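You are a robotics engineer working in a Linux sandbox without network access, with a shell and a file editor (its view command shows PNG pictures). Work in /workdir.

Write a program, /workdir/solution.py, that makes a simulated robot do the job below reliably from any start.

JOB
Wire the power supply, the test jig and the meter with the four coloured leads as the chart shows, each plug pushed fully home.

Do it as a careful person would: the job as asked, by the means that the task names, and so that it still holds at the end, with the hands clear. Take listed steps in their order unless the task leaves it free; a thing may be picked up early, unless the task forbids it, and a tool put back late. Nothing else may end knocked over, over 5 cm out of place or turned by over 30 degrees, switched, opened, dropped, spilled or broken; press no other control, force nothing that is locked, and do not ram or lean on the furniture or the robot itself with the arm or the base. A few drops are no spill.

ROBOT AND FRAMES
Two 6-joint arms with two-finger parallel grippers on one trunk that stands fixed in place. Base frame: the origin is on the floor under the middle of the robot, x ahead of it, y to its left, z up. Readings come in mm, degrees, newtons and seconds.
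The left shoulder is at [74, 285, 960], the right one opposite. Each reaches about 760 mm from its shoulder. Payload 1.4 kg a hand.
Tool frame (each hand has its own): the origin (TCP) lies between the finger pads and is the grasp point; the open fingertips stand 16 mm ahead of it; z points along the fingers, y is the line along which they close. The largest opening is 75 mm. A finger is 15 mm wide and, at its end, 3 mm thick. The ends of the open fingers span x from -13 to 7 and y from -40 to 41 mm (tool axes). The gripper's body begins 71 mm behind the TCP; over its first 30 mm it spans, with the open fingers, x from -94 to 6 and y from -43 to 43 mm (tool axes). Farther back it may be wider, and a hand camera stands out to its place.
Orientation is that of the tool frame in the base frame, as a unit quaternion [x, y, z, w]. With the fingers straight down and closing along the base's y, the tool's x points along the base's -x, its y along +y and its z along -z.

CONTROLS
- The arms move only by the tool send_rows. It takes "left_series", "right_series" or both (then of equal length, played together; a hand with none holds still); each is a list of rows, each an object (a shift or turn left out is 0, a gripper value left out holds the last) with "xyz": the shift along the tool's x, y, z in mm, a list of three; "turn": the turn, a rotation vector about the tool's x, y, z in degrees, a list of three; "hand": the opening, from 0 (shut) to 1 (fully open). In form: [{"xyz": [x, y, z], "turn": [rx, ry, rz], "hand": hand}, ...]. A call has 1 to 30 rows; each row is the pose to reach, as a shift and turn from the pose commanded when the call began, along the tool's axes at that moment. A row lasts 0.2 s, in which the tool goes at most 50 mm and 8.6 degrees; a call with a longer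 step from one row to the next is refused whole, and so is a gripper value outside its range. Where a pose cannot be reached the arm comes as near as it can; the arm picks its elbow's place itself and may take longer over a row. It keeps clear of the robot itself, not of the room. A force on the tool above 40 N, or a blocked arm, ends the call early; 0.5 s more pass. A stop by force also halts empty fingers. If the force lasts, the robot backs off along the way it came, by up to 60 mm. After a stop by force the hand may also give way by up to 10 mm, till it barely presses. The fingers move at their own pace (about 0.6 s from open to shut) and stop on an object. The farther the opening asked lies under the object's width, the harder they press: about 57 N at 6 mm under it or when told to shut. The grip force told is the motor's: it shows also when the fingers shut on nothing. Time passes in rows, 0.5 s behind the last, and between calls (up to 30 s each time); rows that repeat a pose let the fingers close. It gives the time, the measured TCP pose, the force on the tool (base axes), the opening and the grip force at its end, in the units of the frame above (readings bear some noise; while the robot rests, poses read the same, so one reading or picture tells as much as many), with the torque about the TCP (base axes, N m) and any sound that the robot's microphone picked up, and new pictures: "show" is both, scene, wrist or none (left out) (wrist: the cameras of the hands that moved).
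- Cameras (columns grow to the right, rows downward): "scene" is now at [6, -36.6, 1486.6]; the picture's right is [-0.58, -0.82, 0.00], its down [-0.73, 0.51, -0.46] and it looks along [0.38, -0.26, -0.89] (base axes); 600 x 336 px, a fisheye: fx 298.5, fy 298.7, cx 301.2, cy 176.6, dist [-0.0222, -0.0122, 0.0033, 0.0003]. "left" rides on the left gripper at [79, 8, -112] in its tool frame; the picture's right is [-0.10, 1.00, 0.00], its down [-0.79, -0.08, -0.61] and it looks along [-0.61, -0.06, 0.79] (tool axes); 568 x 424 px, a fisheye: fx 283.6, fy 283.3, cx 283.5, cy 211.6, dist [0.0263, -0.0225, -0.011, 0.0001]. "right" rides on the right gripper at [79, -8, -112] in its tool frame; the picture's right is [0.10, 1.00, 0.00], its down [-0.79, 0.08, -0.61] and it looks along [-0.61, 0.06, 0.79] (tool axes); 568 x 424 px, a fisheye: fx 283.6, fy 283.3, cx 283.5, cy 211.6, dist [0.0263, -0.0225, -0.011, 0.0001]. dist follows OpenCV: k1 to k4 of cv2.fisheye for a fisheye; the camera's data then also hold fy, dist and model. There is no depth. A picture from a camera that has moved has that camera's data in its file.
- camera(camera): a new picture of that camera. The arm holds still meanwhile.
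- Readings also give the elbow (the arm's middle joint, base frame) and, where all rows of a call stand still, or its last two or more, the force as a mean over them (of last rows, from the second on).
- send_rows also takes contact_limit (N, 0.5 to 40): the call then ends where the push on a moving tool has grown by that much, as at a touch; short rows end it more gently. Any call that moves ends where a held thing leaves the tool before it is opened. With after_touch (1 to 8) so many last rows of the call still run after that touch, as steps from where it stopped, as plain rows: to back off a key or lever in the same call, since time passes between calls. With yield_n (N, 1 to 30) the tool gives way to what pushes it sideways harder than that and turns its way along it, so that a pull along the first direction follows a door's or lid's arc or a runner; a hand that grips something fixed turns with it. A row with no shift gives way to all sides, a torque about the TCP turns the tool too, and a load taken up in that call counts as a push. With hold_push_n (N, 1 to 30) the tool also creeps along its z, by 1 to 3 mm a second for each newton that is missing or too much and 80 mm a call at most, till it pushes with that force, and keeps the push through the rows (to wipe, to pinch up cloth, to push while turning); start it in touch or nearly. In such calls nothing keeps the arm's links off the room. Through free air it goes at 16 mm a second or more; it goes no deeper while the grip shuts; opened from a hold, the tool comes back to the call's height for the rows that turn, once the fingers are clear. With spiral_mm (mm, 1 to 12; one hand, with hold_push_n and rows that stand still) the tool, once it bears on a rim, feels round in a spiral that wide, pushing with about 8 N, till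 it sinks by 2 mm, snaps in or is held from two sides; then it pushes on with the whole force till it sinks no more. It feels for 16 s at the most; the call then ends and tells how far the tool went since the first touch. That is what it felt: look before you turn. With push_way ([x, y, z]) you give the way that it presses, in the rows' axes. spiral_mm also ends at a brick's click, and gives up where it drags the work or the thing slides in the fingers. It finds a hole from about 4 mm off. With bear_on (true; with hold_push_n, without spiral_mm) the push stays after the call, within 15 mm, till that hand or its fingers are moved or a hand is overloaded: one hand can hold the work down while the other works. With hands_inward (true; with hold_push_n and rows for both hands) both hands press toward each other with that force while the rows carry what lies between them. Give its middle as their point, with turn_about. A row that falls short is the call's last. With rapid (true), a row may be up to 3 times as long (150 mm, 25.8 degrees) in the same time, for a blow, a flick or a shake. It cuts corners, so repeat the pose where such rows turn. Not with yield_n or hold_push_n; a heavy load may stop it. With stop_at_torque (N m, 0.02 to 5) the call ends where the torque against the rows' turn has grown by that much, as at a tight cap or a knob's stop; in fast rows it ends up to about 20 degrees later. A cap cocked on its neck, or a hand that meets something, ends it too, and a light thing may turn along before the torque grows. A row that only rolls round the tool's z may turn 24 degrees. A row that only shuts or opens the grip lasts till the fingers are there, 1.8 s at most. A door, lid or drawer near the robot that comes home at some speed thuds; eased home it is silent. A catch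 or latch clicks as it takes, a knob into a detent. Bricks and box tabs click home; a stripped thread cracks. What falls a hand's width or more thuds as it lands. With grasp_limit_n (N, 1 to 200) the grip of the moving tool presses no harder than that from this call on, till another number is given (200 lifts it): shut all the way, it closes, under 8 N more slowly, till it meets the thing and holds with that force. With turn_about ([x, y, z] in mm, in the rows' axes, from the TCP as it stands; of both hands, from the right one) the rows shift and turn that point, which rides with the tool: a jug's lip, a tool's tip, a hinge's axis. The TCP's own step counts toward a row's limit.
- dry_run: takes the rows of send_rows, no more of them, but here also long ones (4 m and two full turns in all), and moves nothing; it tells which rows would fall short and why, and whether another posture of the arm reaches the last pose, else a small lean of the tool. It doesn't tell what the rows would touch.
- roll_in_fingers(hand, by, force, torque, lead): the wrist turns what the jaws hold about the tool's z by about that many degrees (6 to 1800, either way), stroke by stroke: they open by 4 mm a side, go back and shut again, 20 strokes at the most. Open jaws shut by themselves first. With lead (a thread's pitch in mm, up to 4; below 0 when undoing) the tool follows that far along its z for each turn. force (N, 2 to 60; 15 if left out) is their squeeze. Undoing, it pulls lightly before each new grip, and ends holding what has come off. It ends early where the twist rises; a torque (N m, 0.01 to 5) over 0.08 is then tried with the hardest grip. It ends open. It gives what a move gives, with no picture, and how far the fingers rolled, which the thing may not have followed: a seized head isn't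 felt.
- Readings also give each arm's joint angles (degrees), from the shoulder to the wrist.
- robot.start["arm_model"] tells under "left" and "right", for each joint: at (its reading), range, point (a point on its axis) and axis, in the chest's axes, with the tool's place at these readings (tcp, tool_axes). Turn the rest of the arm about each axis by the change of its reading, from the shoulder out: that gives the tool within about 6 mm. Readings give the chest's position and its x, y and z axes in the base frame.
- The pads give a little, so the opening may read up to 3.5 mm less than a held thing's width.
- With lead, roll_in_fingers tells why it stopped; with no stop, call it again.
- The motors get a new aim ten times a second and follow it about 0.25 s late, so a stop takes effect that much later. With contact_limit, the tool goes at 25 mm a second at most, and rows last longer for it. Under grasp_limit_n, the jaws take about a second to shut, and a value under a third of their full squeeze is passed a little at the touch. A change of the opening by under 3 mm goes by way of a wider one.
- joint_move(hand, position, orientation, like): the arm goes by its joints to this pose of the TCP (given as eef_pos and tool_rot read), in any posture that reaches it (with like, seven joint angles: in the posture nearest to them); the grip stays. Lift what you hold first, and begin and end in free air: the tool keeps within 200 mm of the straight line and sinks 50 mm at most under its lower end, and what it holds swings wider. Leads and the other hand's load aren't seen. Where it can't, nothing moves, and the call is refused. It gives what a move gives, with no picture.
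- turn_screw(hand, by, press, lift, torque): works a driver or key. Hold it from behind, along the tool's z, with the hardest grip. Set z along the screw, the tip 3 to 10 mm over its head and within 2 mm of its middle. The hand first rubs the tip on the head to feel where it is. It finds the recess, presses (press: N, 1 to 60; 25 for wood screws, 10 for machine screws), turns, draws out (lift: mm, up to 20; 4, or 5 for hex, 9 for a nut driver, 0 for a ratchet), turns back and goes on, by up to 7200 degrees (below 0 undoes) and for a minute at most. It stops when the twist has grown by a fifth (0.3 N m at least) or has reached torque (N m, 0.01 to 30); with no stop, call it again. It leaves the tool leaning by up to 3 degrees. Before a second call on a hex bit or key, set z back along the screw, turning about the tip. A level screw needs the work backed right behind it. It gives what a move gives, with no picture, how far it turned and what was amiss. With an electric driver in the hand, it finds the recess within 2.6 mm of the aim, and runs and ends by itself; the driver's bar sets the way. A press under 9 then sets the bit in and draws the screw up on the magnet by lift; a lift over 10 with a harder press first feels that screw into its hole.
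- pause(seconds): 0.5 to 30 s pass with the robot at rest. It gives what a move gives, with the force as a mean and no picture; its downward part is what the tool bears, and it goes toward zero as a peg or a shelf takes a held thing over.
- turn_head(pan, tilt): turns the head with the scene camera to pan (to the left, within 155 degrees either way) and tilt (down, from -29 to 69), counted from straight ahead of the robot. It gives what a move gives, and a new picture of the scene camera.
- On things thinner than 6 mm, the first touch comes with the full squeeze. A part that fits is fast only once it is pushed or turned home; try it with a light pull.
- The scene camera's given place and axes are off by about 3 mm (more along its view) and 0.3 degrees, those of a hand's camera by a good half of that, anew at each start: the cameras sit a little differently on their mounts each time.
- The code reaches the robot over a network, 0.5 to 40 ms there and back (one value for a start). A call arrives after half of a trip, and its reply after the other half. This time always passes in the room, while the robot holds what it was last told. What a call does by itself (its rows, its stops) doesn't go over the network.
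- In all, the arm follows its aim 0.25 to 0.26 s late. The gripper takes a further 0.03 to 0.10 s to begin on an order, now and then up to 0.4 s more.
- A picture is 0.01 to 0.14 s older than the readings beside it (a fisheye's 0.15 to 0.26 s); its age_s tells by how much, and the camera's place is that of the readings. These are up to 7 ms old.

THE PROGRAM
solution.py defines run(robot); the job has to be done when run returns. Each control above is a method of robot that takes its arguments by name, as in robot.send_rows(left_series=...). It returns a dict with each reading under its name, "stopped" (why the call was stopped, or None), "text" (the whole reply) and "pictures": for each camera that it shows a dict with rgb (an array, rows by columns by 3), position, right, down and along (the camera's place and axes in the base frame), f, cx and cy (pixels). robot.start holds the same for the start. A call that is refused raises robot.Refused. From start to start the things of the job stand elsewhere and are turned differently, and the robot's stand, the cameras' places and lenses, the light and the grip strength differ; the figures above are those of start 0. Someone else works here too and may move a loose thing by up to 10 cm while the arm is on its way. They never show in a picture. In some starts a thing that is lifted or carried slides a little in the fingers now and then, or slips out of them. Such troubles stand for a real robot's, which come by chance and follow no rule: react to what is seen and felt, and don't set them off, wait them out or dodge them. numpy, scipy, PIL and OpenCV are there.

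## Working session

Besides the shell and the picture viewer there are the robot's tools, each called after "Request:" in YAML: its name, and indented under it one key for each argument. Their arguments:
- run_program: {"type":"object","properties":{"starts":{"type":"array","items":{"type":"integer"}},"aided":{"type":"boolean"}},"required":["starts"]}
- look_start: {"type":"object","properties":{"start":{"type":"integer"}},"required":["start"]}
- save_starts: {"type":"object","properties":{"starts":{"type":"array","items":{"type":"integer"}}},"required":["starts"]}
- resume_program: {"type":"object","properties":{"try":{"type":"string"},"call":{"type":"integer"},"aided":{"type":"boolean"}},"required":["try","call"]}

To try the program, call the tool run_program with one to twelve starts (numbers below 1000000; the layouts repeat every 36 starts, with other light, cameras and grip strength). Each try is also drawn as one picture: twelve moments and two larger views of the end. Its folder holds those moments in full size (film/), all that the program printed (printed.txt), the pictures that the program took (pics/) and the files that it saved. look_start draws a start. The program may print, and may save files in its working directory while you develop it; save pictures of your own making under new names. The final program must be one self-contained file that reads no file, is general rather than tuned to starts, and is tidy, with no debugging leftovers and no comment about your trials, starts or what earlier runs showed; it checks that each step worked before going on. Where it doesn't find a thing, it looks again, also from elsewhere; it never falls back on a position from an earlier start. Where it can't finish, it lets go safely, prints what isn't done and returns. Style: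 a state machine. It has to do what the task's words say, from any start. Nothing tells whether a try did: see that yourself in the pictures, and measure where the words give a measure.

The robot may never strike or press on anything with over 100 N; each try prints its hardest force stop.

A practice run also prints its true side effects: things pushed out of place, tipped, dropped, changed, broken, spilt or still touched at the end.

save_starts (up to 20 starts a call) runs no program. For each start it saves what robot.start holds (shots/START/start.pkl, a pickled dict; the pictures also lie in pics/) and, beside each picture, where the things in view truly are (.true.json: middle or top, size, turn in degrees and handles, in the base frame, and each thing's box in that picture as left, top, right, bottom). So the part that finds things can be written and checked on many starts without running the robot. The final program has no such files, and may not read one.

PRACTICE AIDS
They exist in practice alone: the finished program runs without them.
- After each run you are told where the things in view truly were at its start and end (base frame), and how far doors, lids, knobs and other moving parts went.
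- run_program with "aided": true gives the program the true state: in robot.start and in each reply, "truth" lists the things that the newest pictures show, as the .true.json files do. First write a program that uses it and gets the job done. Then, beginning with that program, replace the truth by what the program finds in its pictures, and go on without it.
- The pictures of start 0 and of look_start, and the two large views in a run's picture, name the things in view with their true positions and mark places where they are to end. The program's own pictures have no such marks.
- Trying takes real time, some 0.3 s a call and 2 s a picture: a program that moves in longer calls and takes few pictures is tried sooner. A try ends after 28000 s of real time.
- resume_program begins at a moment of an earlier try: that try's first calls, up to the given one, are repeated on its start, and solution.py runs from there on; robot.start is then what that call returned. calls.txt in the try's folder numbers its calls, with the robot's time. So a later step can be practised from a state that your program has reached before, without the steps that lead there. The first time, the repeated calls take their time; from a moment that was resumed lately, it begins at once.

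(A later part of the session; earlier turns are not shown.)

```bash
cd /workdir && cat src/10_geometry.py src/40_arm.py
```

```text
import collections
import enum
import functools
import itertools
import math

import cv2
import numpy as np
from scipy.ndimage import gaussian_filter1d, map_coordinates
from scipy.spatial.transform import Rotation

EX, EY, EZ = np.eye(3)


# --------------------------------------------------------------------------- geometry

def rot(vector):
    """Rotation matrix of a rotation vector in radians."""
    x, y, z = vector
    angle = math.sqrt(x * x + y * y + z * z)
    k = np.array([[0.0, -z, y], [z, 0.0, -x], [-y, x, 0.0]])
    if angle < 1e-8:
        return np.eye(3) + k
    return np.eye(3) + math.sin(angle) / angle * k + (1 - math.cos(angle)) / angle ** 2 * k @ k


def rotvec(matrix):
    return Rotation.from_matrix(matrix).as_rotvec()


def unit(vectors):
    return vectors / np.maximum(np.linalg.norm(vectors, axis=-1, keepdims=True), 1e-12)


def orthonormal(matrix):
    u, _, vt = np.linalg.svd(matrix)
    return u @ vt


class Pose:
    """A rigid placement: position p in mm and axes R as columns."""

    def __init__(self, p=(0.0, 0.0, 0.0), R=None):
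        self.p = np.array(p, float)
        self.R = np.eye(3) if R is None else np.array(R, float)

    def __matmul__(self, other):
        return Pose(self.p + self.R @ other.p, self.R @ other.R)

    def __call__(self, points):
        return np.asarray(points, float) @ self.R.T + self.p

    def inv(self):
        return Pose(-self.R.T @ self.p, self.R.T)

    def moved(self, step):
        """Shifted by step[:3] and turned about its own origin by step[3:], both in the outer axes."""
        return Pose(self.p + step[:3], rot(step[3:]) @ self.R)

    def shifted(self, shift):
        return Pose(self.p + shift, self.R)

    def step_to(self, other):
        return np.r_[other.p - self.p, rotvec(other.R @ self.R.T)]


def spread(mm, degrees):
    """Standard deviations of a pose step."""
    return np.r_[np.broadcast_to(mm, 3), np.radians(np.broadcast_to(degrees, 3))]


def fit_pose(pose, residuals, prior, sigma, scale=0.5, rounds=5):
    """Robust least squares for a pose that is known to lie within sigma of the prior.

    Gives the pose, its residuals and the information matrix of the residuals alone.
    """
    probe = spread(0.02, 0.005)
    for _ in range(rounds):
        error = residuals(pose)
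        jacobian = np.stack([(residuals(pose.moved(d)) - error) / d.sum() for d in np.diag(probe)], axis=1)
        weighted = jacobian.T / (scale ** 2 + error ** 2)
        information = weighted @ jacobian
        pull = weighted @ error + prior.step_to(pose) / sigma ** 2
        pose = pose.moved(-np.linalg.solve(information + np.diag(sigma ** -2.0), pull))
    return pose, residuals(pose), information


class View:
    """A fisheye picture and the pose of the camera that took it."""

    FIELD = math.radians(62)

    def __init__(self, picture, pose=None):
        self.rgb = np.asarray(picture["rgb"], np.float32)
        self.grey = self.rgb.mean(axis=2)
        self.focal = np.array([picture["f"], picture.get("fy", picture["f"])])
        self.centre = np.array([picture["cx"], picture["cy"]])
        self.dist = np.asarray(picture.get("dist", np.zeros(4)), float)
        axes = orthonormal(np.array([picture["right"], picture["down"], picture["along"]], float).T)
        self.told = Pose(picture["position"], axes)
        self.pose = pose or self.told
        self.located = False
        self.maps = None
        self.blind = np.zeros(self.grey.shape, np.uint8)

    def _stretch(self, angle):
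        k, a = self.dist, angle * angle
        return 1 + a * (k[0] + a * (k[1] + a * (k[2] + a * k[3])))

    def project(self, points, pose=None):
        pose = pose or self.pose
        local = (np.asarray(points, float) - pose.p) @ pose.R
        radius = np.maximum(np.hypot(local[..., 0], local[..., 1]), 1e-9)
        angle = np.arctan2(radius, local[..., 2])
        stretch = self._stretch(np.minimum(angle, 1.3))
        return self.centre + self.focal * local[..., :2] * (angle * stretch / radius)[..., None]

    def rays(self, pixels, pose=None):
        flat = (np.asarray(pixels, float) - self.centre) / self.focal
        radius = np.maximum(np.linalg.norm(flat, axis=-1), 1e-9)
        angle = radius
        for _ in range(6):
            angle = radius / self._stretch(angle)
        local = np.concatenate([flat * (np.sin(angle) / radius)[..., None], np.cos(angle)[..., None]], axis=-1)
        return local @ (pose or self.pose).R.T

    def on_level(self, pixels, height):
        """Where the rays through these pixels meet a level plane."""
        rays = self.rays(pixels)
        return self.pose.p + rays * ((height - self.pose.p[2]) / np.minimum(rays[..., 2], -1e-3))[..., None]

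    def covers(self, pixels, margin=4):
        size = np.array(self.grey.shape[::-1])
        inside = ((pixels >= margin) & (pixels < size - margin - 1)).all(axis=-1)
        return inside & (np.linalg.norm((pixels - self.centre) / self.focal, axis=-1) < self.FIELD)

    def block(self, corners):
        """Marks what lies behind the convex body with these corners as hidden."""
        cv2.fillConvexPoly(self.blind, cv2.convexHull(np.rint(self.project(corners)).astype(np.int32)), 1)

    def shows(self, pixels):
        return self.covers(pixels) & (sample(self.blind, pixels) == 0)

    def flatten(self, image, origin, across, down, size):
        """The image as it would look on a plane, with the plane's points and which of them are in view."""
        columns, rows = np.meshgrid(np.arange(size[0]), np.arange(size[1]))
        points = np.asarray(origin, float) + columns[..., None] * across + rows[..., None] * down
        pixels = self.project(points).astype(np.float32)
        flat = cv2.remap(image, pixels[..., 0], pixels[..., 1], cv2.INTER_LINEAR, borderMode=cv2.BORDER_REPLICATE)
        return flat, points, self.shows(pixels)


def sample(image, pixels):
    return map_coordinates(image, [pixels[..., 1], pixels[..., 0]], order=1, mode="nearest")


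def find_edges(image, pixels, normals, reach):
    """The steepest rise of the image along each normal within reach pixels: its place and its slope."""
    offsets = np.arange(-reach - 2, reach + 2.01, 0.5)
    line = pixels[:, None] + offsets[None, :, None] * normals[:, None]
    sideways = normals[:, None, ::-1] * [1, -1]
    profile = sum(sample(image, line + k * sideways) for k in (-1, 0, 1)) / 3
    slope = 2 * gaussian_filter1d(profile, 1.6, axis=1, order=1)
    best = slope[:, 4:-4].argmax(axis=1) + 4
    before, peak, after = (slope[np.arange(len(best)), best + k] for k in (-1, 0, 1))
    fraction = np.clip(0.5 * (before - after) / np.minimum(before - 2 * peak + after, -1e-9), -1, 1)
    found = pixels + (offsets[best] + 0.5 * fraction)[:, None] * normals
    return found, np.where((peak >= before) & (peak >= after), peak, 0.0)


def edge_normals(view, points, tangents, toward, pose=None):
    """Pixels of edge points and the unit normals of the edges in the picture, on the side of toward."""
    pixels = view.project(points, pose)
    normals = unit(view.project(points + 0.3 * tangents, pose) - pixels)[:, ::-1] * [1, -1]
    side = ((view.project(points + 0.3 * toward, pose) - pixels) * normals).sum(axis=1)
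    return pixels, normals * np.where(side < 0, -1, 1)[:, None]


# --------------------------------------------------------------------------- the arms

JOINTS = [0, 1, 3, 4, 5, 6]    # the readings list a third joint that never turns
FULL_OPENING = 75.0
STIFFNESS = np.array([80e3, 80e3, 80e3, 10e3, 10e3, 10e3])    # N mm to a radian
FINGER = np.array([(9, 0, 19), (9, 7, 19), (-4, 0, 19), (-11, 0, 8), (-58, 0, -38), (9, 26, -45), (9, 26, -70)], float)
ROW_MM, ROW_ANGLE, MAX_ROWS = 45.0, math.radians(8.0), 30


def tool_axes(heading, lean):
    """Tool axes with the fingers leaning forward from straight down toward a heading, both in radians."""
    return rot(heading * EZ) @ rot(-lean * EY) @ np.diag([-1.0, 1.0, -1.0])


class Chain:
    """The kinematics of one arm as its motors read it, in the base frame."""

    def __init__(self, start, side):
        model = start["arm_model"][side]
        chest = Pose(start["chest position"], orthonormal(np.array(start["chest axes"], float).T))
        self.home = np.radians(model["at"])[JOINTS]
        self.limits = np.radians(model["range"])[JOINTS]
        self.points = chest(model["point"])[JOINTS]
        self.axes = unit(np.array(model["axis"], float)[JOINTS] @ chest.R.T)
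        self.tool = chest @ Pose(model["tcp"], orthonormal(np.array(model["tool_axes"], float).T))

    def forward(self, joints):
        """The tool's pose and its Jacobian."""
        link, axes, points = Pose(), [], []
        for axis, point, angle in zip(self.axes, self.points, joints - self.home):
            axes.append(link.R @ axis)
            points.append(link(point))
            turn = rot(axis * angle)
            link = link @ Pose(point - turn @ point, turn)
        tool = link @ self.tool
        return tool, np.vstack([np.cross(axes, tool.p - np.array(points)).T, np.array(axes).T])

    def clip(self, joints):
        return np.clip(joints, self.limits[:, 0] + 0.05, self.limits[:, 1] - 0.05)

    def inverse(self, goal, joints):
        weight = np.repeat([1.0, 200.0], 3)
        for _ in range(30):
            tool, jacobian = self.forward(joints)
            jacobian = jacobian * weight[:, None]
            step = np.linalg.solve(jacobian.T @ jacobian + 4 * np.eye(6), jacobian.T @ (weight * tool.step_to(goal)))
            largest = np.abs(step).max()
            joints = joints + step * min(1.0, 0.3 / max(largest, 1e-9))
            if largest < 1e-5:
                break
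        return joints


class Friction:
    """Estimates, joint by joint, how far the command must lead the joint for it to move either way."""

    GAIN = 0.04

    def __init__(self):
        self.bias = np.radians([0.0, -0.2, -0.2, -0.12, 0.0, 0.0])
        self.band = np.radians([0.38, 1.38, 0.98, 0.9, 0.75, 0.66])

    def lead(self, ways):
        return self.bias + ways * self.band

    def learn(self, ways, lag):
        """Takes in the lag after a free move that ended with the joints going these ways."""
        surprise = np.abs(ways) * np.clip(lag - self.lead(ways), -0.5 * self.band, 0.5 * self.band)
        self.bias = self.bias + self.GAIN * surprise
        self.band = self.band + self.GAIN * surprise * ways


class Arm:
    """One arm, steered in the bench frame by a model that every hand picture of the fronts corrects.

    The model's errors are: joint zeros, joint play, the arm's mount and the tool's mount.
    """

    DOUBT = np.r_[np.radians([2.0] * 6), np.radians([0.15] + [0.06] * 5), spread(8.0, 0.5), spread(4.0, 1.5)]
    SCATTER = spread(0.5, (0.1, 0.15, 0.1))

    def __init__(self, link, side):
        self.link, self.side = link, side
        self.sign = 1.0 if side == "left" else -1.0
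        self.chain = Chain(link.reply, side)
        self.friction = Friction()
        self.bench = Pose()
        self.errors = np.zeros(24)
        self.covariance = np.diag(self.DOUBT ** 2)
        self.slack = np.zeros(6)
        self.middle = None    # where the fingers meet along the y of the tool, as its camera has it
        self.joints = self._read_joints()
        self.command, self.adrift = self.reading, False
        self.mount = self.reading.inv() @ View(link.reply["pictures"][side]).told

    # ---- readings

    def told(self, name):
        return self.link.reply[f"{self.side}_{name}"]

    @property
    def reading(self):
        return Pose(self.told("eef_pos"), Rotation.from_quat(self.told("tool_rot")).as_matrix())

    @property
    def lag(self):
        return self.chain.inverse(self.command, self.joints) - self.joints

    def _read_joints(self):
        return self.chain.inverse(self.reading, np.radians(self.told("joint angles"))[JOINTS])

    def refresh(self):
        joints = self._read_joints()
        play = np.maximum(self.errors[6:12], math.radians(0.05))
        self.slack = np.clip(self.slack + (joints - self.joints) / play, -1, 1)
        self.joints = joints

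    # ---- the corrected model

    def true_pose(self, joints, slack=0.0, errors=None):
        errors = self.errors if errors is None else errors
        tool, _ = self.chain.forward(joints + errors[:6] - slack * errors[6:12])
        return Pose().moved(errors[12:18]) @ self.bench.inv() @ tool @ Pose().moved(errors[18:])

    @property
    def pose(self):
        return self.true_pose(self.joints, self.slack)

    def joints_for(self, pose, near=None):
        errors = self.errors
        tool = self.bench @ Pose().moved(errors[12:18]).inv() @ pose @ Pose().moved(errors[18:]).inv()
        return self.chain.inverse(tool, (self.joints if near is None else near) + errors[:6]) - errors[:6]

    def look(self):
        """A hand picture with the camera's pose as found from the fronts, or else as the model has it."""
        view = View(self.link.call("camera", camera=self.side)["pictures"][self.side])
        view.pose = self.pose @ self.mount
        probe = 1e-3 * self.DOUBT
        jacobian = np.stack([view.pose.step_to(self.true_pose(self.joints, self.slack, self.errors + d) @ self.mount)
                             for d in np.diag(probe)], axis=1) / probe
        doubt = jacobian @ self.covariance @ jacobian.T + np.diag(self.SCATTER ** 2)
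        sigma = np.sqrt(np.diag(doubt))
        fix = None
        if sigma[:3].max() < 2.0:
            fix = track_fronts(view, view.pose, view.pose, 2 * sigma)
        if fix is None or fix.ring_points < 40 or not fix.sound:
            fix = locate_hand_camera(view, sigma + spread(2.0, 0.5))
        view.located = fix is not None
        if view.located:
            noise = np.linalg.inv(fix.information + np.diag(spread(30.0, 10.0) ** -2.0))
            surprise = view.pose.step_to(fix.pose)
            weighted = np.linalg.solve(doubt + noise, surprise)
            gain = self.covariance @ jacobian.T
            self.errors = self.errors + gain @ weighted
            self.covariance = (self.covariance - gain @ np.linalg.solve(doubt + noise, gain.T)
                               + np.diag((0.01 * self.DOUBT) ** 2))
            view.pose = view.pose.moved(doubt @ weighted)
        view.tool = view.pose @ self.mount.inv()
        for side in (-1, 1):
            view.block(view.tool((FINGER + self.told("opening") / 2 * EY) * [1, side, 1]))
        return view

    # ---- moving

    def rows(self, commands):
        steps = [self.command.inv() @ command for command in commands]
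        return [{"xyz": step.p.tolist(), "turn": np.degrees(rotvec(step.R)).tolist()} for step in steps]

    def reaches(self, poses, spare=4.0):
        """Whether the arm can go through these poses with so many degrees to spare in each joint."""
        away = self.bench(poses[0].p) - self.chain.points[0]
        joints = np.r_[math.atan2(away[1], away[0]) * self.chain.axes[0, 2], np.radians([40, 80, 40, 90, 0])]
        commands = []
        for pose in poses:
            joints = self.joints_for(pose, joints)
            room = np.abs(joints[:, None] - self.chain.limits).min() * (self.chain.clip(joints) == joints).all()
            if room < math.radians(spare) or np.linalg.norm(self.true_pose(joints).p - pose.p) > 1.0:
                return False
            if joints[2] < math.radians(30):
                return False
            commands.append(self.chain.forward(joints)[0])
        commands.append(commands[-1].shifted(-3 * spare * EX))
        return "fall short" not in self.link.call("dry_run", **{f"{self.side}_series": self.rows(commands)})["text"]

    def send(self, commands, opening=None, **options):
        """Plays commanded poses, given in the base frame. Tells whether they ran to their end."""
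        steps = []
        for goal in commands:
            last = steps[-1] if steps else self.command
            step = last.step_to(goal)
            count = math.ceil(max(np.linalg.norm(step[:3]) / ROW_MM, np.linalg.norm(step[3:]) / ROW_ANGLE, 1e-6))
            steps += [last.moved(step * k / count) for k in range(1, count + 1)]
        for first in range(0, len(steps), MAX_ROWS):
            batch = steps[first:first + MAX_ROWS]
            rows = self.rows(batch)
            if opening is not None:
                rows = [dict(row, hand=opening / FULL_OPENING) for row in rows]
            reply = self.link.call("send_rows", **{f"{self.side}_series": rows}, **options)
            self.command = batch[-1]
            if reply["stopped"]:
                for arm in self.link.arms:
                    arm.command, arm.adrift = arm.reading, True
                return False
            if "out of reach" in reply["text"]:
                self.command, self.adrift = self.reading, True
                return False
        return True

    def follow(self, path, opening=None, rest=2, free=True, **options):
        """Takes the joints along a path. The command leads each joint by its friction."""
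        steps = np.diff([self.joints] + list(path), axis=0)
        ways = np.zeros_like(steps)
        ahead = np.cumsum(steps[::-1], axis=0)[::-1]
        for k in range(len(steps)):
            window = ahead[k] - (ahead[k + 4] if k + 4 < len(steps) else 0)
            ways[k] = np.where(np.abs(window) > math.radians(0.03), np.sign(window), ways[k - 1])
        leads = [self.friction.lead(way) for way in ways]
        aims = [joints + lead for joints, lead in zip(path, leads)]
        change = leads[0] - self.lag
        if np.abs(change).max() > math.radians(0.3):
            slack = np.clip(change, -0.3 * self.friction.band, 0.3 * self.friction.band)
            aims = [self.joints + leads[0] - slack, (self.joints + aims[0] + leads[0] - slack) / 2] + aims
        done = self.send([self.chain.forward(aim)[0] for aim in aims + aims[-1:] * rest], opening, **options)
        if done and free and rest and not self.adrift:
            travel = np.where(ways == ways[-1], steps, 0).sum(axis=0)
            self.friction.learn(ways[-1] * (np.abs(travel) > math.radians(0.5)), self.lag)
        return done

    def route(self, poses, speed):
        """Joint angles, row by row, along straight lines through these poses, easing off at the end."""
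        poses = [self.pose] + list(poses)
        steps = [a.step_to(b) for a, b in zip(poses, poses[1:])]
        lengths = [max(np.linalg.norm(step[:3]), 280 * np.linalg.norm(step[3:]), 1e-6) for step in steps]
        marks = np.r_[0, np.cumsum(lengths)]
        places, stride = [marks[-1]], min(0.2 * speed, marks[-1] / 8, 4.0)
        while places[0] > 1.3 * stride:
            places.insert(0, places[0] - stride)
            stride = min(0.2 * speed, 2 * stride)
        path = []
        for place in places:
            k = min(np.searchsorted(marks, place), len(steps)) - 1
            pose = poses[k].moved(steps[k] * (place - marks[k]) / lengths[k])
            path.append(self.chain.clip(self.joints_for(pose, path[-1] if path else None)))
        return path

    def go(self, *poses, speed=150.0, **options):
        """Moves the tool along straight lines through poses in the bench frame, at speed mm a second."""
        path = self.route(poses, speed)
        slack, last = self.slack, self.joints - self.slack * self.errors[6:12]
        for k, joints in enumerate(path):
            slack = np.where(np.abs(joints - last) > math.radians(0.004), np.sign(joints - last), slack)
            path[k], last = joints + slack * self.errors[6:12], joints
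        return self.follow(path, **options)

    def lower_to(self, goal, tolerance=(2.5, 1.8, 1.8), tries=4):
        """Comes down onto a pose; after a miss it rises a little and comes down again with the miss allowed for."""
        allowance, ahead = np.zeros(3), unit(np.cross(goal.R[:, 1], EZ))
        for attempt in range(tries):
            if attempt:
                self.go(goal.shifted(allowance + 12 * EZ), speed=30, free=False)
            self.go(goal.shifted(allowance), speed=25, free=False)
            miss = self.pose.p - goal.p
            if (np.abs([miss @ ahead, miss @ goal.R[:, 1], miss[2]]) < tolerance).all():
                return True
            allowance = np.clip(allowance - 0.6 * miss, (-5, -5, -2.5), 5)
        return False

    def jacobian(self, point):
        """How a point of the tool and the tool's axes move in the bench frame with each joint."""
        tool, jacobian = self.chain.forward(self.joints + self.errors[:6])
        jacobian[:3] += np.cross(jacobian[3:].T, tool.R @ point).T
        return np.vstack([self.bench.R.T @ jacobian[:3], self.bench.R.T @ jacobian[3:]])

    def load(self, force, point):
        """How far the command must lead the joints for a point of the tool to push with this force."""
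        return self.jacobian(point)[:3].T @ force / STIFFNESS

    def press(self, point, force, advance, axes):
        """Pushes along the bench's x with a point of the tool, ready to follow by advance mm, and keeps these axes."""
        ways = np.sign(np.linalg.solve(self.jacobian(point), np.r_[advance, np.zeros(5)]))
        aim = (self.joints_for(Pose(self.pose.p + advance * EX, axes))
               + self.friction.lead(ways) + self.load(force * EX, point))
        now = self.joints + self.lag
        count = 3 + int(np.abs(aim - now).max() / math.radians(3))
        shares = np.minimum(np.arange(1, count + 3) / count, 1.0)
        return self.send([self.chain.forward(now + share * (aim - now))[0] for share in shares])

    def grip(self, opening, rows=4, **options):
        self.send([self.command] * rows, opening, **options)

    def recover(self):
        """Makes the commanded pose known again after a call that fell short; the hand has to be in free air."""
        if self.adrift:
            pose = self.reading
            try:
                self.link.call("joint_move", hand=self.side, position=pose.p.tolist(),
                               orientation=Rotation.from_matrix(pose.R).as_quat().tolist())
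                self.command, self.adrift = pose, False
            except self.link.robot.Refused:
                pass


class Link:
    """The way to the robot; it keeps the newest readings and the sounds heard."""

    def __init__(self, robot):
        self.robot, self.reply = robot, robot.start
        self.sounds = ""
        self.arms = [Arm(self, side) for side in ("left", "right")]

    def call(self, name, **arguments):
        reply = getattr(self.robot, name)(**arguments)
        if "left_eef_pos" in reply:
            self.reply = reply
            self.sounds += str(reply.get("heard") or "")
            for arm in self.arms:
                arm.refresh()
        return reply
```

```bash
cd /workdir && cat src/20_fronts.py src/30_plugs.py src/35_held.py
```

```text
# --------------------------------------------------------------------------- the instruments
# Bench frame: the origin lies on the bench under the jig's middle socket, x points into the
# instruments' fronts, y to the left and z up. All that follows is reckoned in this frame.

SOCKET_HEIGHT = 45.0
FOOT_HEIGHT = 2.0
RING_RADIUS = 9.57
SOCKET_Y = {"5 V": 330.0, "0 V": 275.0, "24 V": 220.0,
            "IN -": 100.0, "IN +": 50.0, "A": 0.0, "B": -50.0, "C": -100.0,
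            "VOLT": -220.0, "AMP": -275.0, "COM": -330.0}
SOCKETS = np.array([[0.0, y, SOCKET_HEIGHT] for y in SOCKET_Y.values()])
FRONTS = ((180.0, 370.0), (-133.0, 133.0), (-370.0, -180.0))
DISPLAYS = ((248.3, 358.8), (-301.7, -191.2))
DISPLAY_Z = (83.9, 116.2)
RING, FOOT, DISPLAY = range(3)


def front_edges():
    """Points on the edges that show on the fronts, the way to their brighter side, and their kind."""
    edges = []
    for centre in SOCKETS:
        for angle in np.arange(16) * np.pi / 8:
            outward = math.cos(angle) * EY + math.sin(angle) * EZ
            edges.append((centre + RING_RADIUS * outward, -outward, RING))
    for low, high in FRONTS:
        edges += [(y * EY + FOOT_HEIGHT * EZ, -EZ, FOOT) for y in np.arange(low + 12, high - 10, 10)]
    for low, high in DISPLAYS:
        for z, inward in zip(DISPLAY_Z, (EZ, -EZ)):
            edges += [(y * EY + z * EZ, inward, DISPLAY) for y in np.linspace(low + 6, high - 6, 12)]
        for y, inward in ((low, EY), (high, -EY)):
            edges += [(y * EY + z * EZ, inward, DISPLAY) for z in np.linspace(DISPLAY_Z[0] + 5, DISPLAY_Z[1] - 5, 5)]
    return tuple(np.array(column) for column in zip(*edges))


EDGE_POINTS, EDGE_TOWARD, EDGE_KIND = front_edges()


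class Fix:
    """A camera pose found from the fronts, with the count of the edge points that bear it out."""

    def __init__(self, pose, information, ring_points, other_points):
        self.pose, self.information = pose, information
        self.ring_points, self.other_points = ring_points, other_points
        self.support = ring_points + other_points

    @property
    def sound(self):
        return self.ring_points >= 26 and self.other_points >= 12


def track_fronts(view, pose, prior, sigma, reaches=(5, 3, 2)):
    """Draws a rough camera pose onto the edges of the fronts."""
    green = view.rgb[..., 1]
    for reach in reaches:
        pixels, normals = edge_normals(view, EDGE_POINTS, np.cross(EDGE_TOWARD, EX), EDGE_TOWARD, pose)
        found, slope = find_edges(green, pixels, normals, reach)
        good = view.covers(pixels) & (slope > 3.0)
        if good.sum() < 20:
            return Fix(pose, np.zeros((6, 6)), 0, 0)
        points, found, normals = EDGE_POINTS[good], found[good], normals[good]
        pose, error, information = fit_pose(
            pose, lambda trial: ((view.project(points, trial) - found) * normals).sum(axis=1),
            prior, sigma, scale=0.25 * reach)
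    close = EDGE_KIND[good][np.abs(error) < 0.6]
    return Fix(pose, information, int((close == RING).sum()), int((close != RING).sum()))


def find_rings(view):
    """Pixels of the white socket rings in a hand's picture whose pose is roughly known."""
    flat, points, seen = view.flatten(view.grey, (0, 430, SOCKET_HEIGHT + 70), -EY, -EZ, (860, 140))
    flat = np.log(flat + 15)
    radius = np.hypot(*np.mgrid[-15:16, -15:16])
    masks = ((radius > 3.5) & (radius < 8), radius < 2, (radius > 11.5) & (radius < 14))
    kernels = [(mask / mask.sum()).astype(np.float32) for mask in masks]
    ring, hole, around = (cv2.filter2D(flat, -1, kernel) for kernel in kernels)
    unevenness = np.sqrt(np.maximum(cv2.filter2D(flat * flat, -1, kernels[0]) - ring * ring, 0))
    score = np.minimum(2 * (ring - hole), ring - around) - unevenness
    peaks = (score == cv2.dilate(score, np.ones((25, 25)))) & (score > 0.08) & seen
    order = np.argsort(-score[peaks])[:14]
    return view.project(points[peaks][order])


def locate_hand_camera(view, sigma):
    """Finds the pose of a hand's camera, known to within sigma of view.pose, from the fronts."""
    prior = view.pose
    rings = find_rings(view)
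    rays, bearings = view.rays(rings), unit(SOCKETS - prior.p)
    gate = 3 * (sigma[3:].max() + sigma[:3].max() / np.linalg.norm(SOCKETS - prior.p, axis=1))
    pairs = np.argwhere(np.arccos(np.clip(rays @ bearings.T, -1, 1)) < gate)
    guesses = {}
    for (ring_a, socket_a), (ring_b, socket_b) in itertools.combinations(pairs, 2):
        if ring_a == ring_b or socket_a == socket_b:
            continue
        if any({(ring_a, socket_a), (ring_b, socket_b)} <= matches for matches in guesses):
            continue
        pose, matches = prior, np.array([(ring_a, socket_a), (ring_b, socket_b)])
        for tolerance in (14, 5):
            pose, _, _ = fit_pose(pose, lambda trial: (view.project(SOCKETS[matches[:, 1]], trial)
                                                       - rings[matches[:, 0]]).ravel(), prior, sigma, 2.0, 3)
            gaps = np.linalg.norm(rings[:, None] - view.project(SOCKETS, pose), axis=2)
            matches = np.argwhere(gaps < tolerance)
            if len(matches) < 2:
                break
        surprise = ((prior.step_to(pose) / sigma) ** 2).sum()
        if len(matches) >= 2 and surprise < 60:
            guesses[frozenset(map(tuple, matches))] = (len(matches) - surprise / 12, pose)
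    starts = [pose for _, pose in sorted(guesses.values(), key=lambda guess: -guess[0])[:3]] + [prior]
    fixes = [track_fronts(view, pose, prior, sigma) for pose in starts]
    best = max(fixes, key=lambda fix: fix.support - ((prior.step_to(fix.pose) / sigma) ** 2).sum())
    return best if best.sound else None


def locate_bench(view):
    """The bench frame in the base frame, from a head picture that shows the instruments."""
    pitch = 2.0
    log = np.log(view.rgb + 10)
    brightness = log.mean(axis=2)
    blobs = np.clip(cv2.GaussianBlur(brightness, (0, 0), 1.3) - cv2.GaussianBlur(brightness, (0, 0), 3.0), -0.1, 0.1)
    greenness = cv2.GaussianBlur(log[..., 1] - log[..., 2], (0, 0), 1.0)
    greenness = np.clip(greenness - np.median(greenness), 0, 0.15)
    displays = np.array([[0, y, np.mean(DISPLAY_Z)] for ends in DISPLAYS for y in np.linspace(*ends, 8)[1:-1]])
    layers = ((blobs, SOCKETS), (0.5 * greenness, displays))
    size, border = (760, 520), (255, 180)
    best = (-np.inf, None)
    for top in np.arange(680.0, 801.0, 10.0):
        flats = [view.flatten(image, (1060, 760, top + points[0, 2]), -pitch * EY, -pitch * EX, size)[0]
                 for image, points in layers]
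        for yaw in np.radians(np.arange(-15, 15.1, 1.0)):
            total = 0
            for flat, (_, points) in zip(flats, layers):
                for dx, dy, _ in np.rint(points @ rot(yaw * EZ).T / pitch).astype(int):
                    total = total + flat[border[1] - dx:size[1] - border[1] - dx,
                                         border[0] - dy:size[0] - border[0] - dy]
            row, column = np.unravel_index(total.argmax(), total.shape)
            if total[row, column] > best[0]:
                origin = (1060 - pitch * (row + border[1]), 760 - pitch * (column + border[0]), top)
                best = (total[row, column], Pose(origin, rot(yaw * EZ)))
    rough = best[1].inv() @ view.pose
    fix = track_fronts(view, rough, rough, spread(15.0, (0.3, 0.05, 1.0)), reaches=(2, 2, 1.5))
    return view.pose @ fix.pose.inv() if fix.ring_points >= 70 and fix.other_points >= 60 else None


# --------------------------------------------------------------------------- the plugs
# Plug frame: the origin is the middle of the body's front face, x runs along the pin.

BODY_LENGTH, HALF_WIDTH, BEVEL, PIN_LENGTH, SLEEVE_LENGTH = 26.0, 6.15, 0.8, 16.0, 10.0
BODY_CENTRE = np.array([-BODY_LENGTH / 2, 0.0, 0.0])
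BODY_HALF = np.array([BODY_LENGTH / 2, HALF_WIDTH, HALF_WIDTH])
PIN_TIP = PIN_LENGTH * EX


def body_edges():
    """Points along the twelve edges of a plug's body, their tangents and the normals of the faces beside them."""
    edges, core = [], BODY_HALF - BEVEL
    for along in range(3):
        a, b = [axis for axis in range(3) if axis != along]
        for sign_a, sign_b in itertools.product((-1, 1), repeat=2):
            first, second, tangent = sign_a * np.eye(3)[a], sign_b * np.eye(3)[b], np.eye(3)[along]
            for share in np.linspace(-0.85, 0.85, 12 if along == 0 else 6):
                edges.append((BODY_CENTRE + core * (first + second + share * tangent), tangent, first, second))
    return tuple(np.array(column) for column in zip(*edges))


BODY_EDGES = body_edges()


def outline(eye):
    """The body's outline from an eye in the plug frame: points, tangents and outward normals."""
    points, tangents, first, second = BODY_EDGES
    sight = eye - points
    rim = (sight * first).sum(axis=1) * (sight * second).sum(axis=1) < 0
    outward = unit(np.cross(tangents[rim], sight[rim]))
    outward *= np.sign((outward * (first + second)[rim]).sum(axis=1))[:, None]
    points = points[rim] + BEVEL * outward
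    sleeve = np.linspace(-BODY_LENGTH - SLEEVE_LENGTH - 10, -BODY_LENGTH, 8)[:, None] * EX
    misses = np.linalg.norm(np.cross(unit(eye - points)[:, None], sleeve - points[:, None]), axis=2)
    clear = (misses > np.linspace(2.5, 4.2, 8)).all(axis=1)
    return points[clear], tangents[rim][clear], outward[clear]


def colour_maps(view):
    """For each lead's colour, a map that is near 0 on the bare bench and near 1 on that colour."""
    if view.maps is None:
        spots = np.array([[x, y, 0.0] for x in np.arange(-260, -10, 12) for y in np.arange(-420, 421, 12)])
        pixels = view.project(spots)
        values = view.rgb[tuple(np.rint(pixels[view.covers(pixels)]).astype(int).T[::-1])].reshape(-1, 3)
        if len(values) < 20:
            values = view.rgb[::8, ::8].reshape(-1, 3)
        light = values[values.sum(axis=1) >= np.median(values.sum(axis=1))]
        red, green, blue = np.moveaxis(np.log(view.rgb / np.median(light, axis=0) + 0.08), -1, 0)
        view.maps = {"red": (red - green) / 1.1,
                     "blue": (blue - red) / 1.1,
                     "yellow": (green - blue) / 1.3,
                     "black": -np.maximum(np.maximum(red, green), blue) / 1.2}
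    return view.maps


def fit_plug(views, colour, pose, sigma, reaches=(4, 2.5, 1.5)):
    """Draws a rough plug pose onto the body's outline. Gives the pose and the share of the outline found."""
    prior = pose
    for reach in reaches:
        matches, sought = [], 0
        for view in views:
            points, tangents, outward = outline(pose.inv()(view.pose.p))
            pixels, normals = edge_normals(view, pose(points), tangents @ pose.R.T, -outward @ pose.R.T)
            found, slope = find_edges(colour_maps(view)[colour], pixels, normals, reach)
            visible = view.shows(pixels)
            good = visible & (slope > 0.04)
            matches.append((view, points[good], found[good], normals[good]))
            sought += visible.sum()
        if sum(len(match[1]) for match in matches) < 8:
            return pose, 0.0
        pose, error, _ = fit_pose(
            pose, lambda trial: np.concatenate([((view.project(trial(points)) - found) * normals).sum(axis=1)
                                                for view, points, found, normals in matches]),
            prior, sigma, scale=0.3 * reach)
    return pose, (np.abs(error) < 0.8).sum() / sought


def lying(x, y, heading):
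    return Pose((x, y, HALF_WIDTH), rot(heading * EZ))


def heading_of(pose):
    return math.atan2(pose.R[1, 0], pose.R[0, 0])


def lead_map(view, spared=None):
    """Where a picture shows any lead but the spared one."""
    maps = dict(colour_maps(view))
    maps["black"] = cv2.morphologyEx(maps["black"], cv2.MORPH_TOPHAT, np.ones((19, 19), np.uint8))
    shown = np.max([image for colour, image in maps.items() if colour != spared], axis=0) > 0.33
    if spared is not None:
        others = np.max([image for colour, image in maps.items() if colour not in (spared, "black")], axis=0) > 0.33
        own = ((maps[spared] > 0.33) & ~(others & (spared == "black"))).astype(np.uint8)
        shown &= cv2.dilate(own, np.ones((5, 5), np.uint8)) == 0
    return shown.astype(np.float32)


def lanes(rear, front, inner, outer):
    """Points, one to each square millimetre, on two strips on either side of a plug's axis."""
    return np.array([(x, side * y, 0.0) for x in np.arange(rear, front) for y in np.arange(inner, outer)
                     for side in (-1, 1)])


def match_plug(view, colour, centre, hidden):
    """The lying plug that best explains a patch of colour near this point, and how well it does."""
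    image = np.clip(colour_maps(view)[colour], -0.1 - (colour == "black"), None)
    grain = np.linalg.norm(centre - view.pose.p) / view.focal[0]    # mm to a pixel
    margin = max(2.0, 1.2 * grain)
    offsets = np.arange(-12, 12.1, 2.0) / grain
    shifts = np.stack(np.meshgrid(offsets, offsets), axis=-1).reshape(-1, 1, 2)
    sleeve = (-BODY_LENGTH - np.array([3.0, 6.0, 9.0, 12.0, 16.0, 20.0]))[:, None] * EX
    ahead = np.array([5.0, 9.0, 19.0, 22.0, 25.0])[:, None] * EX
    best = (-np.inf, None)
    for heading in np.radians(np.arange(0, 360, 7.5)):
        pose = lying(*(centre - rot(heading * EZ) @ BODY_CENTRE)[:2], heading)
        points, _, outward = outline(pose.inv()(view.pose.p))
        inner, outer, behind, before = (view.project(pose(spots)) + shifts for spots in
                                        (points - margin * outward, points + margin * outward, sleeve, ahead))
        contrast = np.clip(sample(image, inner) - sample(image, outer), -0.2, 0.7)
        contrast = np.sort(np.where(sample(hidden, inner) > 0.5, np.maximum(contrast, 0.25), contrast), axis=1)
        score = (contrast.mean(axis=1) + contrast[:, :len(points) // 3].mean(axis=1)) / 2
        score += 0.2 * np.clip(sample(image, behind).mean(axis=1) - sample(image, before).mean(axis=1), -0.5, 0.5)
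        if score.max() > best[0]:
            middle = view.on_level(view.project(centre) + shifts[score.argmax(), 0], HALF_WIDTH)
            best = (score.max(), pose.shifted(middle - centre))
    return best


def on_bench(points, bench):
    """Whether these points lie on the free part of the bench, before the instruments and the things beside them."""
    x, y = points[..., 0], np.abs(points[..., 1])
    return (bench(points)[..., 0] > 215) & (y < 640) & (x < np.where(y > 410, -45, -8))


def find_plugs(view, colour, bench):
    """The plugs of one colour that lie on the bench in a picture, each with its score, the clearest first."""
    pitch = 1.5
    flat, points, seen = view.flatten(colour_maps(view)[colour], (10, 750, HALF_WIDTH), -pitch * EY, -pitch * EX,
                                      (1000, 270))
    radius = pitch * np.hypot(*np.mgrid[-18:19, -18:19])
    core, around = (cv2.filter2D(np.maximum(flat, -0.1), -1, (mask / mask.sum()).astype(np.float32))
                    for mask in (radius < 6.1, (radius > 20) & (radius < 27)))
    blob = core - around
    peaks = (blob == cv2.dilate(blob, np.ones((13, 13)))) & (blob > 0.18) & seen & on_bench(points, bench)
    centres = points[peaks][np.argsort(-blob[peaks])][:10]
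    hidden = lead_map(view, colour)
    found = []
    for score, pose in sorted((match_plug(view, colour, centre, hidden) for centre in centres), key=lambda m: -m[0]):
        centre = pose(BODY_CENTRE)
        if on_bench(centre, bench) and all(np.linalg.norm(centre - other(BODY_CENTRE)) > 18 for _, other in found):
            found.append((score, pose))
    return found


def held_edges():
    """The outline of a held plug in its own hand's camera (top, bottom, sides): points, tangents, inward ways."""
    shares = np.linspace(-0.7, 0.7, 8)[:, None] * HALF_WIDTH
    corners = np.array([-0.8, -0.7, -0.6, -0.5, 0.5, 0.6, 0.7, 0.8])[:, None] * HALF_WIDTH
    rear, top, side = -BODY_LENGTH * EX, HALF_WIDTH * EZ, HALF_WIDTH * EY
    edges = ((top + shares * EY, EY, -EZ), (rear - top + corners * EY, EY, EZ),
             (rear + side + shares * EZ, EZ, -EY), (rear - side + shares * EZ, EZ, EY))
    return tuple(np.array(column) for column in zip(*edges))


HELD_POINTS, HELD_TANGENTS, HELD_INWARD = held_edges()
HELD_PIVOT = np.array([5.0 - BODY_LENGTH, 0.0, 0.0])


def edge_profiles(view, layers, pose, points, tangents, inward, offsets):
    """The mean inward slopes of some images across straight edges, at offsets in pixels, and the edges' normals."""
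    count = points.shape[1]
    pixels, normals = edge_normals(view, pose(points.reshape(-1, 3)), np.repeat(tangents, count, axis=0) @ pose.R.T,
                                   np.repeat(inward, count, axis=0) @ pose.R.T)
    pixels, normals = pixels.reshape(-1, count, 2), normals.reshape(-1, count, 2)
    lines = pixels[:, :, None] + offsets[:, None] * normals[:, :, None]
    profiles = np.array([sample(layer, lines).mean(axis=1) for layer in layers])
    pitch = offsets[1] - offsets[0]
    return gaussian_filter1d(profiles, 0.7 / pitch, axis=2, order=1) / pitch, unit(normals.mean(axis=1))


def fit_held(view, colour, guess, sigma):
    """The pose of the plug between the fingers, near a guess, and how clearly each of its edges shows."""
    maps = colour_maps(view)
    layers = [maps[colour] + 0.3 * maps["black"]] + list(np.moveaxis(view.rgb, -1, 0))
    offsets, steps = np.arange(-22, 22.1, 0.25), np.linspace(-3, 3, 37)
    trials = np.stack(np.meshgrid(steps, steps, steps), axis=-1).reshape(-1, 3)
    middles = HELD_POINTS.mean(axis=1)
    pose = guess
    for doubt in (sigma, np.minimum(sigma, (0.3, 0.4, 1.5))):
        slopes, normals = edge_profiles(view, layers, pose, HELD_POINTS, HELD_TANGENTS, HELD_INWARD, offsets)
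        clarity, steepness = slopes[0], np.linalg.norm(slopes[1:], axis=0)
        effects = np.stack([((view.project(slid(pose, change)(middles)) - view.project(pose(middles)))
                             * normals).sum(axis=1) for change in np.eye(3)], axis=1)
        places = (trials * doubt) @ effects.T
        merit = sum(np.sqrt(np.clip(np.interp(places[:, k], offsets, clarity[k], 0, 0), 0, 0.3))
                    for k in range(len(middles)))
        best = (merit - 0.015 * (trials ** 2).sum(axis=1)).argmax()
        near = np.abs(offsets - places[best][:, None]) < 1.3
        found = offsets[np.where(near, steepness, 0).argmax(axis=1)]
        clear = np.where(near, clarity, 0).max(axis=1)
        weights = np.minimum(clear / 0.12, 1.0) / 0.3
        change = np.linalg.lstsq(np.vstack([effects * weights[:, None], np.diag(1 / doubt)]),
                                 np.r_[found * weights, 0, 0, 0], rcond=None)[0]
        pose = slid(pose, change)
    return pose, clear, found - effects @ change


def slid(pose, change):
    """A plug's pose after it has slid sideways and upward by so many mm and nosed down by so many degrees."""
    turn = rot(math.radians(change[2]) * EY)
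    return pose @ Pose(HELD_PIVOT - turn @ HELD_PIVOT + (0.0, change[0], change[1]), turn)
```

```bash
cd /workdir && cat dev/hook.py dev/trace.py dev/lib.py dev/reach.py dev/mk.sh dev/sum.py dev/seg.sh dev/show.py; ls runs | tail -20
```

```text
import pickle
LOG=[]
_call=Link.call
def _logged(self,name,**kw):
    r=_call(self,name,**kw)
    d=dict(r)
    d['state']={a.side:dict(q=a.joints.copy(),pose=(a.pose.p,a.pose.R),errors=a.errors.copy(),band=a.friction.band.copy(),bias=a.friction.bias.copy(),bench=(a.bench.p,a.bench.R),mount=(a.mount.p,a.mount.R)) for a in self.arms}
    if not LOG: LOG.append(('start',{},self.robot.start))
    LOG.append((name,kw,d)); return r
_send=Arm.send
def _send2(self,*a,**k):
    ok=_send(self,*a,**k); LOG[-1][2]['lag']=(self.side,self.lag,ok); return ok
Arm.send=_send2
Link.call=_logged
_look=Arm.look
def _look2(self,*a,**k):
    v=_look(self,*a,**k); LOG[-1][2]['view']=(v.pose.p,v.pose.R,v.located); return v
Arm.look=_look2
def note(**k): LOG[-1][2].setdefault('note',{}).update(k)
def savelog(): pickle.dump(LOG,open('log.pkl','wb'))
np.set_printoptions(precision=2,suppress=True,linewidth=200)
def begin(robot):
    link=Link(robot)
    for a in link.arms: a.go(Pose([200,a.sign*520,1000],tool_axes(a.sign*0.8,0)),speed=200)
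    v=View(link.call('turn_head',pan=0,tilt=55)['pictures']['scene']); B=locate_bench(v)
    for a in link.arms: a.bench=B
    return link,B
import time as _time, traceback as _tb, builtins as _b
_out=open('trace.txt','w')
def say(*a): _b.print(*a,file=_out,flush=True)
def print(*a): say('>>>',*a); _b.print(*a)
_J=[None]
def _f(x,n=1): return '['+' '.join('%.*f'%(n,v) for v in np.ravel(x))+']'
def _truth(job):
    for n,k,r in LOG[::-1]:
        if r.get('truth'): return r['truth']
    return []
_step=Job.step
def _step2(self,state):
    _J[0]=self; i0=len(LOG); t0=_time.process_time()
    say('==',state.name,self.colour,self.socket,self.arm and self.arm.side,'i',i0)
    nxt=_step(self,state)
    for i in range(i0,len(LOG)):
        n,k,r=LOG[i]; r['job']=dict(state=state.name,colour=self.colour,socket=self.socket,held=self.held and (self.held.p,self.held.R),plug=self.plug and (self.plug.p,self.plug.R))
        if n in('send_rows','joint_move'):
            ex=[l[:150] for l in r['text'].split('\n') if not l.startswith(('left_','right_','chest','head','t:','stops so','left joints','right joints','heard: snap'))]
            if ex: say('   !',i,ex)
    a=self.arm
    if state.name=='SURVEY': say('   loose',{c:[_f(np.r_[p.p[:2],math.degrees(heading_of(p))],0) for p in ps] for c,ps in self.loose.items()})
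    if state.name=='AIM' and self.view is not None: say('   clutter %.0f'%self.clutter(lead_map(self.view),self.plug,BESIDE_PLUG),'roll',self.mouth and round(math.degrees(rotvec(self.mouth.R)[0])))
    if state.name=='SHIFT': say('   shifted to',_f(np.r_[self.plug.p[:2],math.degrees(heading_of(self.plug))],0))
    if state.name=='START': say('   bench',self.bench and self.bench.p)
    if state.name in('APPROACH','CATCH','PRESS'): say('   tip',_f(self.tip(a.pose)),'seen',_f(getattr(self,'seen',0)),'open',a.told('opening'))
    if state.name=='GRASP' and self.held: say('   held',_f((GRIP@self.held).p),'open',a.told('opening'))
    return nxt
Job.step=_step2
_fp=fit_plug
def fit_plug(vs,c,P,*a,**k):
    Q,s=_fp(vs,c,P,*a,**k); d=P.inv()@Q
    say('   fit_plug',c,_f(Q.p),'hd %.0f'%math.degrees(heading_of(Q)),'d',_f(d.p),_f(np.degrees(rotvec(d.R))),'share %.2f'%s,'loc',vs[0].located); note(P=(Q.p,Q.R),c=c); return Q,s
_fh=fit_held
def fit_held(v,c,P,*a,**k):
    o=_fh(v,c,P,*a,**k); d=P.inv()@o[0]
    say('   fit_held',c,'tip',_f(d(PIN_TIP)-PIN_TIP),'pitch %.1f'%np.degrees(rotvec(d.R))[1],_f(o[1],2),_f(o[2]),'loc',v.located); note(P=(o[0].p,o[0].R),c=c); return o
_fps=find_plugs
def find_plugs(v,c,b):
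    o=_fps(v,c,b); say('   find',c,' '.join('%.2f'%s+_f(np.r_[p.p[:2],math.degrees(heading_of(p))],0) for s,p in o[:5])); return o
_press=Arm.press
def _press2(self,p,F,*a):
    ok=_press(self,p,F,*a); say('     F',F,ok,_f(_J[0].tip(self.pose)),self.link.reply.get('heard','')); return ok
Arm.press=_press2
_look3=Arm.look
def _look4(self,*a,**k):
    before=self.pose; v=_look3(self,*a,**k); j=_J[0]
    say('     look',len(LOG)-1,v.located,_f(before.step_to(v.tool)*[1,1,1,57.3,57.3,57.3]),('tip '+_f(j.tip(v.tool))) if j.held and j.mouth and j.holding() else ''); return v
Arm.look=_look4
_sg=Job.seat_gap
def _sg2(self,v,c,s):
    global say
    keep=say; got=[]; say=lambda *a:got.append(a[-3]); g=_sg(self,v,c,s); say=keep; say('   gap',c,s,g if g is None else round(g,1),got,v.located); return g
Job.seat_gap=_sg2
_lt=Arm.lower_to
def _lt2(self,goal,*a,**k):
    i=len(LOG); ok=_lt(self,goal,*a,**k); say('   lower',ok,len(LOG)-i,_f(self.pose.p-goal.p)); return ok
Arm.lower_to=_lt2
def run(robot):
    try: Job(robot).run()
    except Exception: say(_tb.format_exc()); raise
    finally: savelog()
import glob,pickle,sys,time
sys.path.insert(0,'/workdir/dev')
for _f in sorted(glob.glob('/workdir/src/[0-9]*.py')): exec(compile(open(_f).read(),_f,'exec'))
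from mont import mont
np.set_printoptions(precision=2,suppress=True,linewidth=200)
def load(d): return pickle.load(open('/workdir/runs/'+d+'/log.pkl','rb'))
def pics(log,cam): return [r['pictures'][cam] for n,k,r in log if cam in r.get('pictures',{})]
def bgr(i): return np.ascontiguousarray(np.clip(i,0,255).astype(np.uint8)[...,::-1])
def views(L,side=None):
    out=[]
    for i,(n,k,r) in enumerate(L):
        if 'view' in r and (side is None or k['camera']==side):
            v=View(r['pictures'][k['camera']],Pose(*r['view'][:2])); v.located=r['view'][2]; v.state=r['state']; v.side=k['camera']; v.i=i; v.note=r.get('note',{}); v.truth=r.get('truth')
            v.mount=Pose(*r['state'][v.side]['mount']); v.tool=v.pose@v.mount.inv(); out.append(v)
            v.opening=[x for _,_,x in L[:i+1] if v.side+'_opening' in x][-1][v.side+'_opening']
            for sd in (-1,1): v.block(v.tool((FINGER+v.opening/2*EY)*[1,sd,1]))
    return out
def crop(v,c,w,h,z,marks=(),lines=(),flip=True):
    x0,y0=int(round(c[0]-w/2)),int(round(c[1]-h/2))
    A=np.array([[z,0,-x0*z+z/2-.5],[0,z,-y0*z+z/2-.5]],float)
    im=bgr(cv2.warpAffine(v.rgb,A,(int(w*z),int(h*z)),flags=cv2.INTER_CUBIC))
    T=lambda p:tuple(int(round(a*8)) for a in A@[p[0],p[1],1])
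    for pts,col in marks:
        for p in np.reshape(pts,(-1,2)): cv2.circle(im,T(p),14,col,-1,cv2.LINE_AA,3)
    for pts,col in lines:
        for a,b in zip(pts[:-1],pts[1:]): cv2.line(im,T(a),T(b),col,1,cv2.LINE_AA,3)
    return im[::-1,::-1].copy() if flip else im
def grid_img(v,frame,a,b,ra,rb,res,step=10,gamma=1.0):
    """plane through frame.p with axes a (right), b (up) in frame coordinates"""
    A=frame.R@a; Bv=frame.R@b
    o=frame.p+A*ra[0]+Bv*rb[1]; size=(int((ra[1]-ra[0])/res),int((rb[1]-rb[0])/res))
    im=v.flatten(v.rgb,o,A*res,-Bv*res,size)[0]; im=bgr(255*(im/255)**gamma)
    for x in range(int(math.ceil(ra[0]/step))*step,int(ra[1]),step):
        cv2.putText(im,str(x),(int((x-ra[0])/res)-8,size[1]-4),0,0.35,(0,0,255),1)
        for y in range(int(math.ceil(rb[0]/step))*step,int(rb[1]),step):
            cv2.circle(im,(int(round((x-ra[0])/res)),int(round((rb[1]-y)/res))),1,(0,255,0) if x==0 or y==0 else (0,0,255),-1)
    for y in range(int(math.ceil(rb[0]/step))*step,int(rb[1]),step): cv2.putText(im,str(y),(0,int((rb[1]-y)/res)+4),0,0.35,(0,0,255),1)
    return im
def plug_crop(v,c,P,w=100,h=70,z=4,maps=False):
    pts,tg,ow=outline(P.inv()(v.pose.p))
    u=v
    if maps:
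        import copy; u=copy.copy(v); u.rgb=np.repeat(colour_maps(v)[c][...,None],3,2)*170+30
    return crop(u,v.project(P(BODY_CENTRE)),w,h,z,[(v.project(P(pts)),(0,255,0)),(v.project(P(PIN_TIP)),(255,0,255))])
exec(open('/workdir/dev/lib.py').read())
import json
def things(s):
    out={}
    for f in glob.glob(f'/workdir/shots/{s}/pics/*.true.json'):
        for t in json.load(open(f))['things']:
            out[(t['name'],tuple(t['centre']))]=t
    return list(out.values())
def margin(ch,P):
    az=math.atan2(P.p[1]-ch.points[0][1],P.p[0]-ch.points[0][0])
    q=np.radians([0,40,80,40,90,0.]); q[0]=az*ch.axes[0][2]
    q=ch.inverse(P,q); q=ch.inverse(P,q)
    e=np.linalg.norm(ch.forward(q)[0].step_to(P)*[1,1,1,200,200,200])
    m=np.degrees(np.minimum(q-ch.limits[:,0],ch.limits[:,1]-q))
    return (-99 if e>1 else m.min()),int(m.argmin()),q
if __name__=='__main__':
    st=pickle.load(open('shots/0/start.pkl','rb')); C={s:Chain(st,s) for s in('left','right')}
    for lean in (45,):
      for hd in (-40,-20,0,20,40):
        print('lean',lean,'heading',hd,' y=',list(range(-200,601,50)))
        for x in (260,300,340,380,420,460,500):
            row=[margin(C['left'],Pose((x,y,755),tool_axes(math.radians(hd),math.radians(lean)))) for y in range(-200,601,50)]
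            print(x,' '.join('%3d:%d'%(m,j) if m>-99 else '  -  ' for m,j,q in row))
    for y in range(-250,501,50):
        m,j,q=margin(C['left'],Pose((525,y,791),tool_axes(0,math.radians(45)))); print(y,round(m),np.degrees(q).round())
#!/bin/bash
cd /workdir; cat src/[0-9]*.py dev/hook.py "$@" > solution.py; python3 -m py_compile solution.py
import sys,glob,re
AB=dict(START='',CALIBRATE='',SURVEY='\n    ',SEARCH='SEARCH ',CHOOSE='',AIM='a',GRASP='g',SHIFT=' SHIFT ',MEASURE='m',APPROACH='p',CATCH='c',PRESS='P',RELEASE='r',CHECK='k',REGRASP=' REGRASP ',PUT_DOWN=' PUTDOWN ',WITHDRAW='W',INSPECT=' I',FINISH=' F')
for d in sorted(sum((glob.glob(f'/workdir/runs/{a}*') for a in sys.argv[1:]),[]),key=lambda d:(d.split('_start')[0],int(d.split('_start')[1]))):
    try: T=open(d+'/trace.txt').read().split('\n')
    except FileNotFoundError: print(d,'no trace'); continue
    out=''; prev=None
    for l in T:
        if l.startswith('=='):
            w=l.split(); s=w[1]
            if prev=='CHOOSE': out+='%s>%s(%s)@%s '%(w[2][:3],''.join(w[3:-3]),w[-3][0],w[-1])
            out+=AB.get(s,' '+s+' '); prev=s
        elif l.startswith('>>>'): out+=' «'+l[4:].split(': ')[-1]+'» '
        elif l.startswith('   !') and 'joints allow' not in l: out+=' !'+re.sub(r"[\[\]'\"]",'',l[5:70])+' '
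        elif 'Traceback' in l: out+=' CRASH '+T[-3]
        elif l.startswith('     look') and 'False' in l: out+='?'
    print(d.split('/')[-1],' | '.join(x.strip() for x in out.split('\n') if x.strip()))
#!/bin/bash
# seg.sh run from to : trace lines between call indices
awk -v a=$2 -v b=$3 '/^==/{i=$NF} i>=a && i<b' /workdir/runs/$1/trace.txt | cut -c1-${4:-200}
exec(open('/workdir/dev/lib.py').read())
# show.py run i1 i2 ... : nearest picture at/after each call index
L=load(sys.argv[1]); ims=[]
for a in sys.argv[2:]:
    for i in range(int(a),len(L)):
        ps=L[i][2].get('pictures') or {}
        if ps:
            cam,p=list(ps.items())[0]; im=np.asarray(p['rgb'])
            if cam=='scene': im=cv2.resize(im[110:300,120:480],None,fx=568/360,fy=568/360,interpolation=cv2.INTER_CUBIC); im=np.vstack([im,np.zeros((424-len(im),568,3),np.uint8)])
            else: im=im[::-1,::-1]
            im=bgr(im); cv2.putText(im,'%d %s'%(i,L[i][2].get('job',{}).get('state','')),(5,18),0,0.6,(0,255,255),2); ims.append(im); break
n=min(3,len(ims)) if len(ims)!=4 else 2
while len(ims)%n: ims.append(np.zeros_like(ims[0]))
cv2.imwrite('/workdir/v/a.png',np.vstack([np.hstack(ims[k:k+n]) for k in range(0,len(ims),n)]))
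009_start1
010_start1
011_start1
012_start1
013_start1
014_start1
015_start1
016_start1
017_start1
018_start1
019_start1
020_start0
020_start2
020_start3
020_start4
020_start5
020_start6
021_start0
021_start3
021_start6
```

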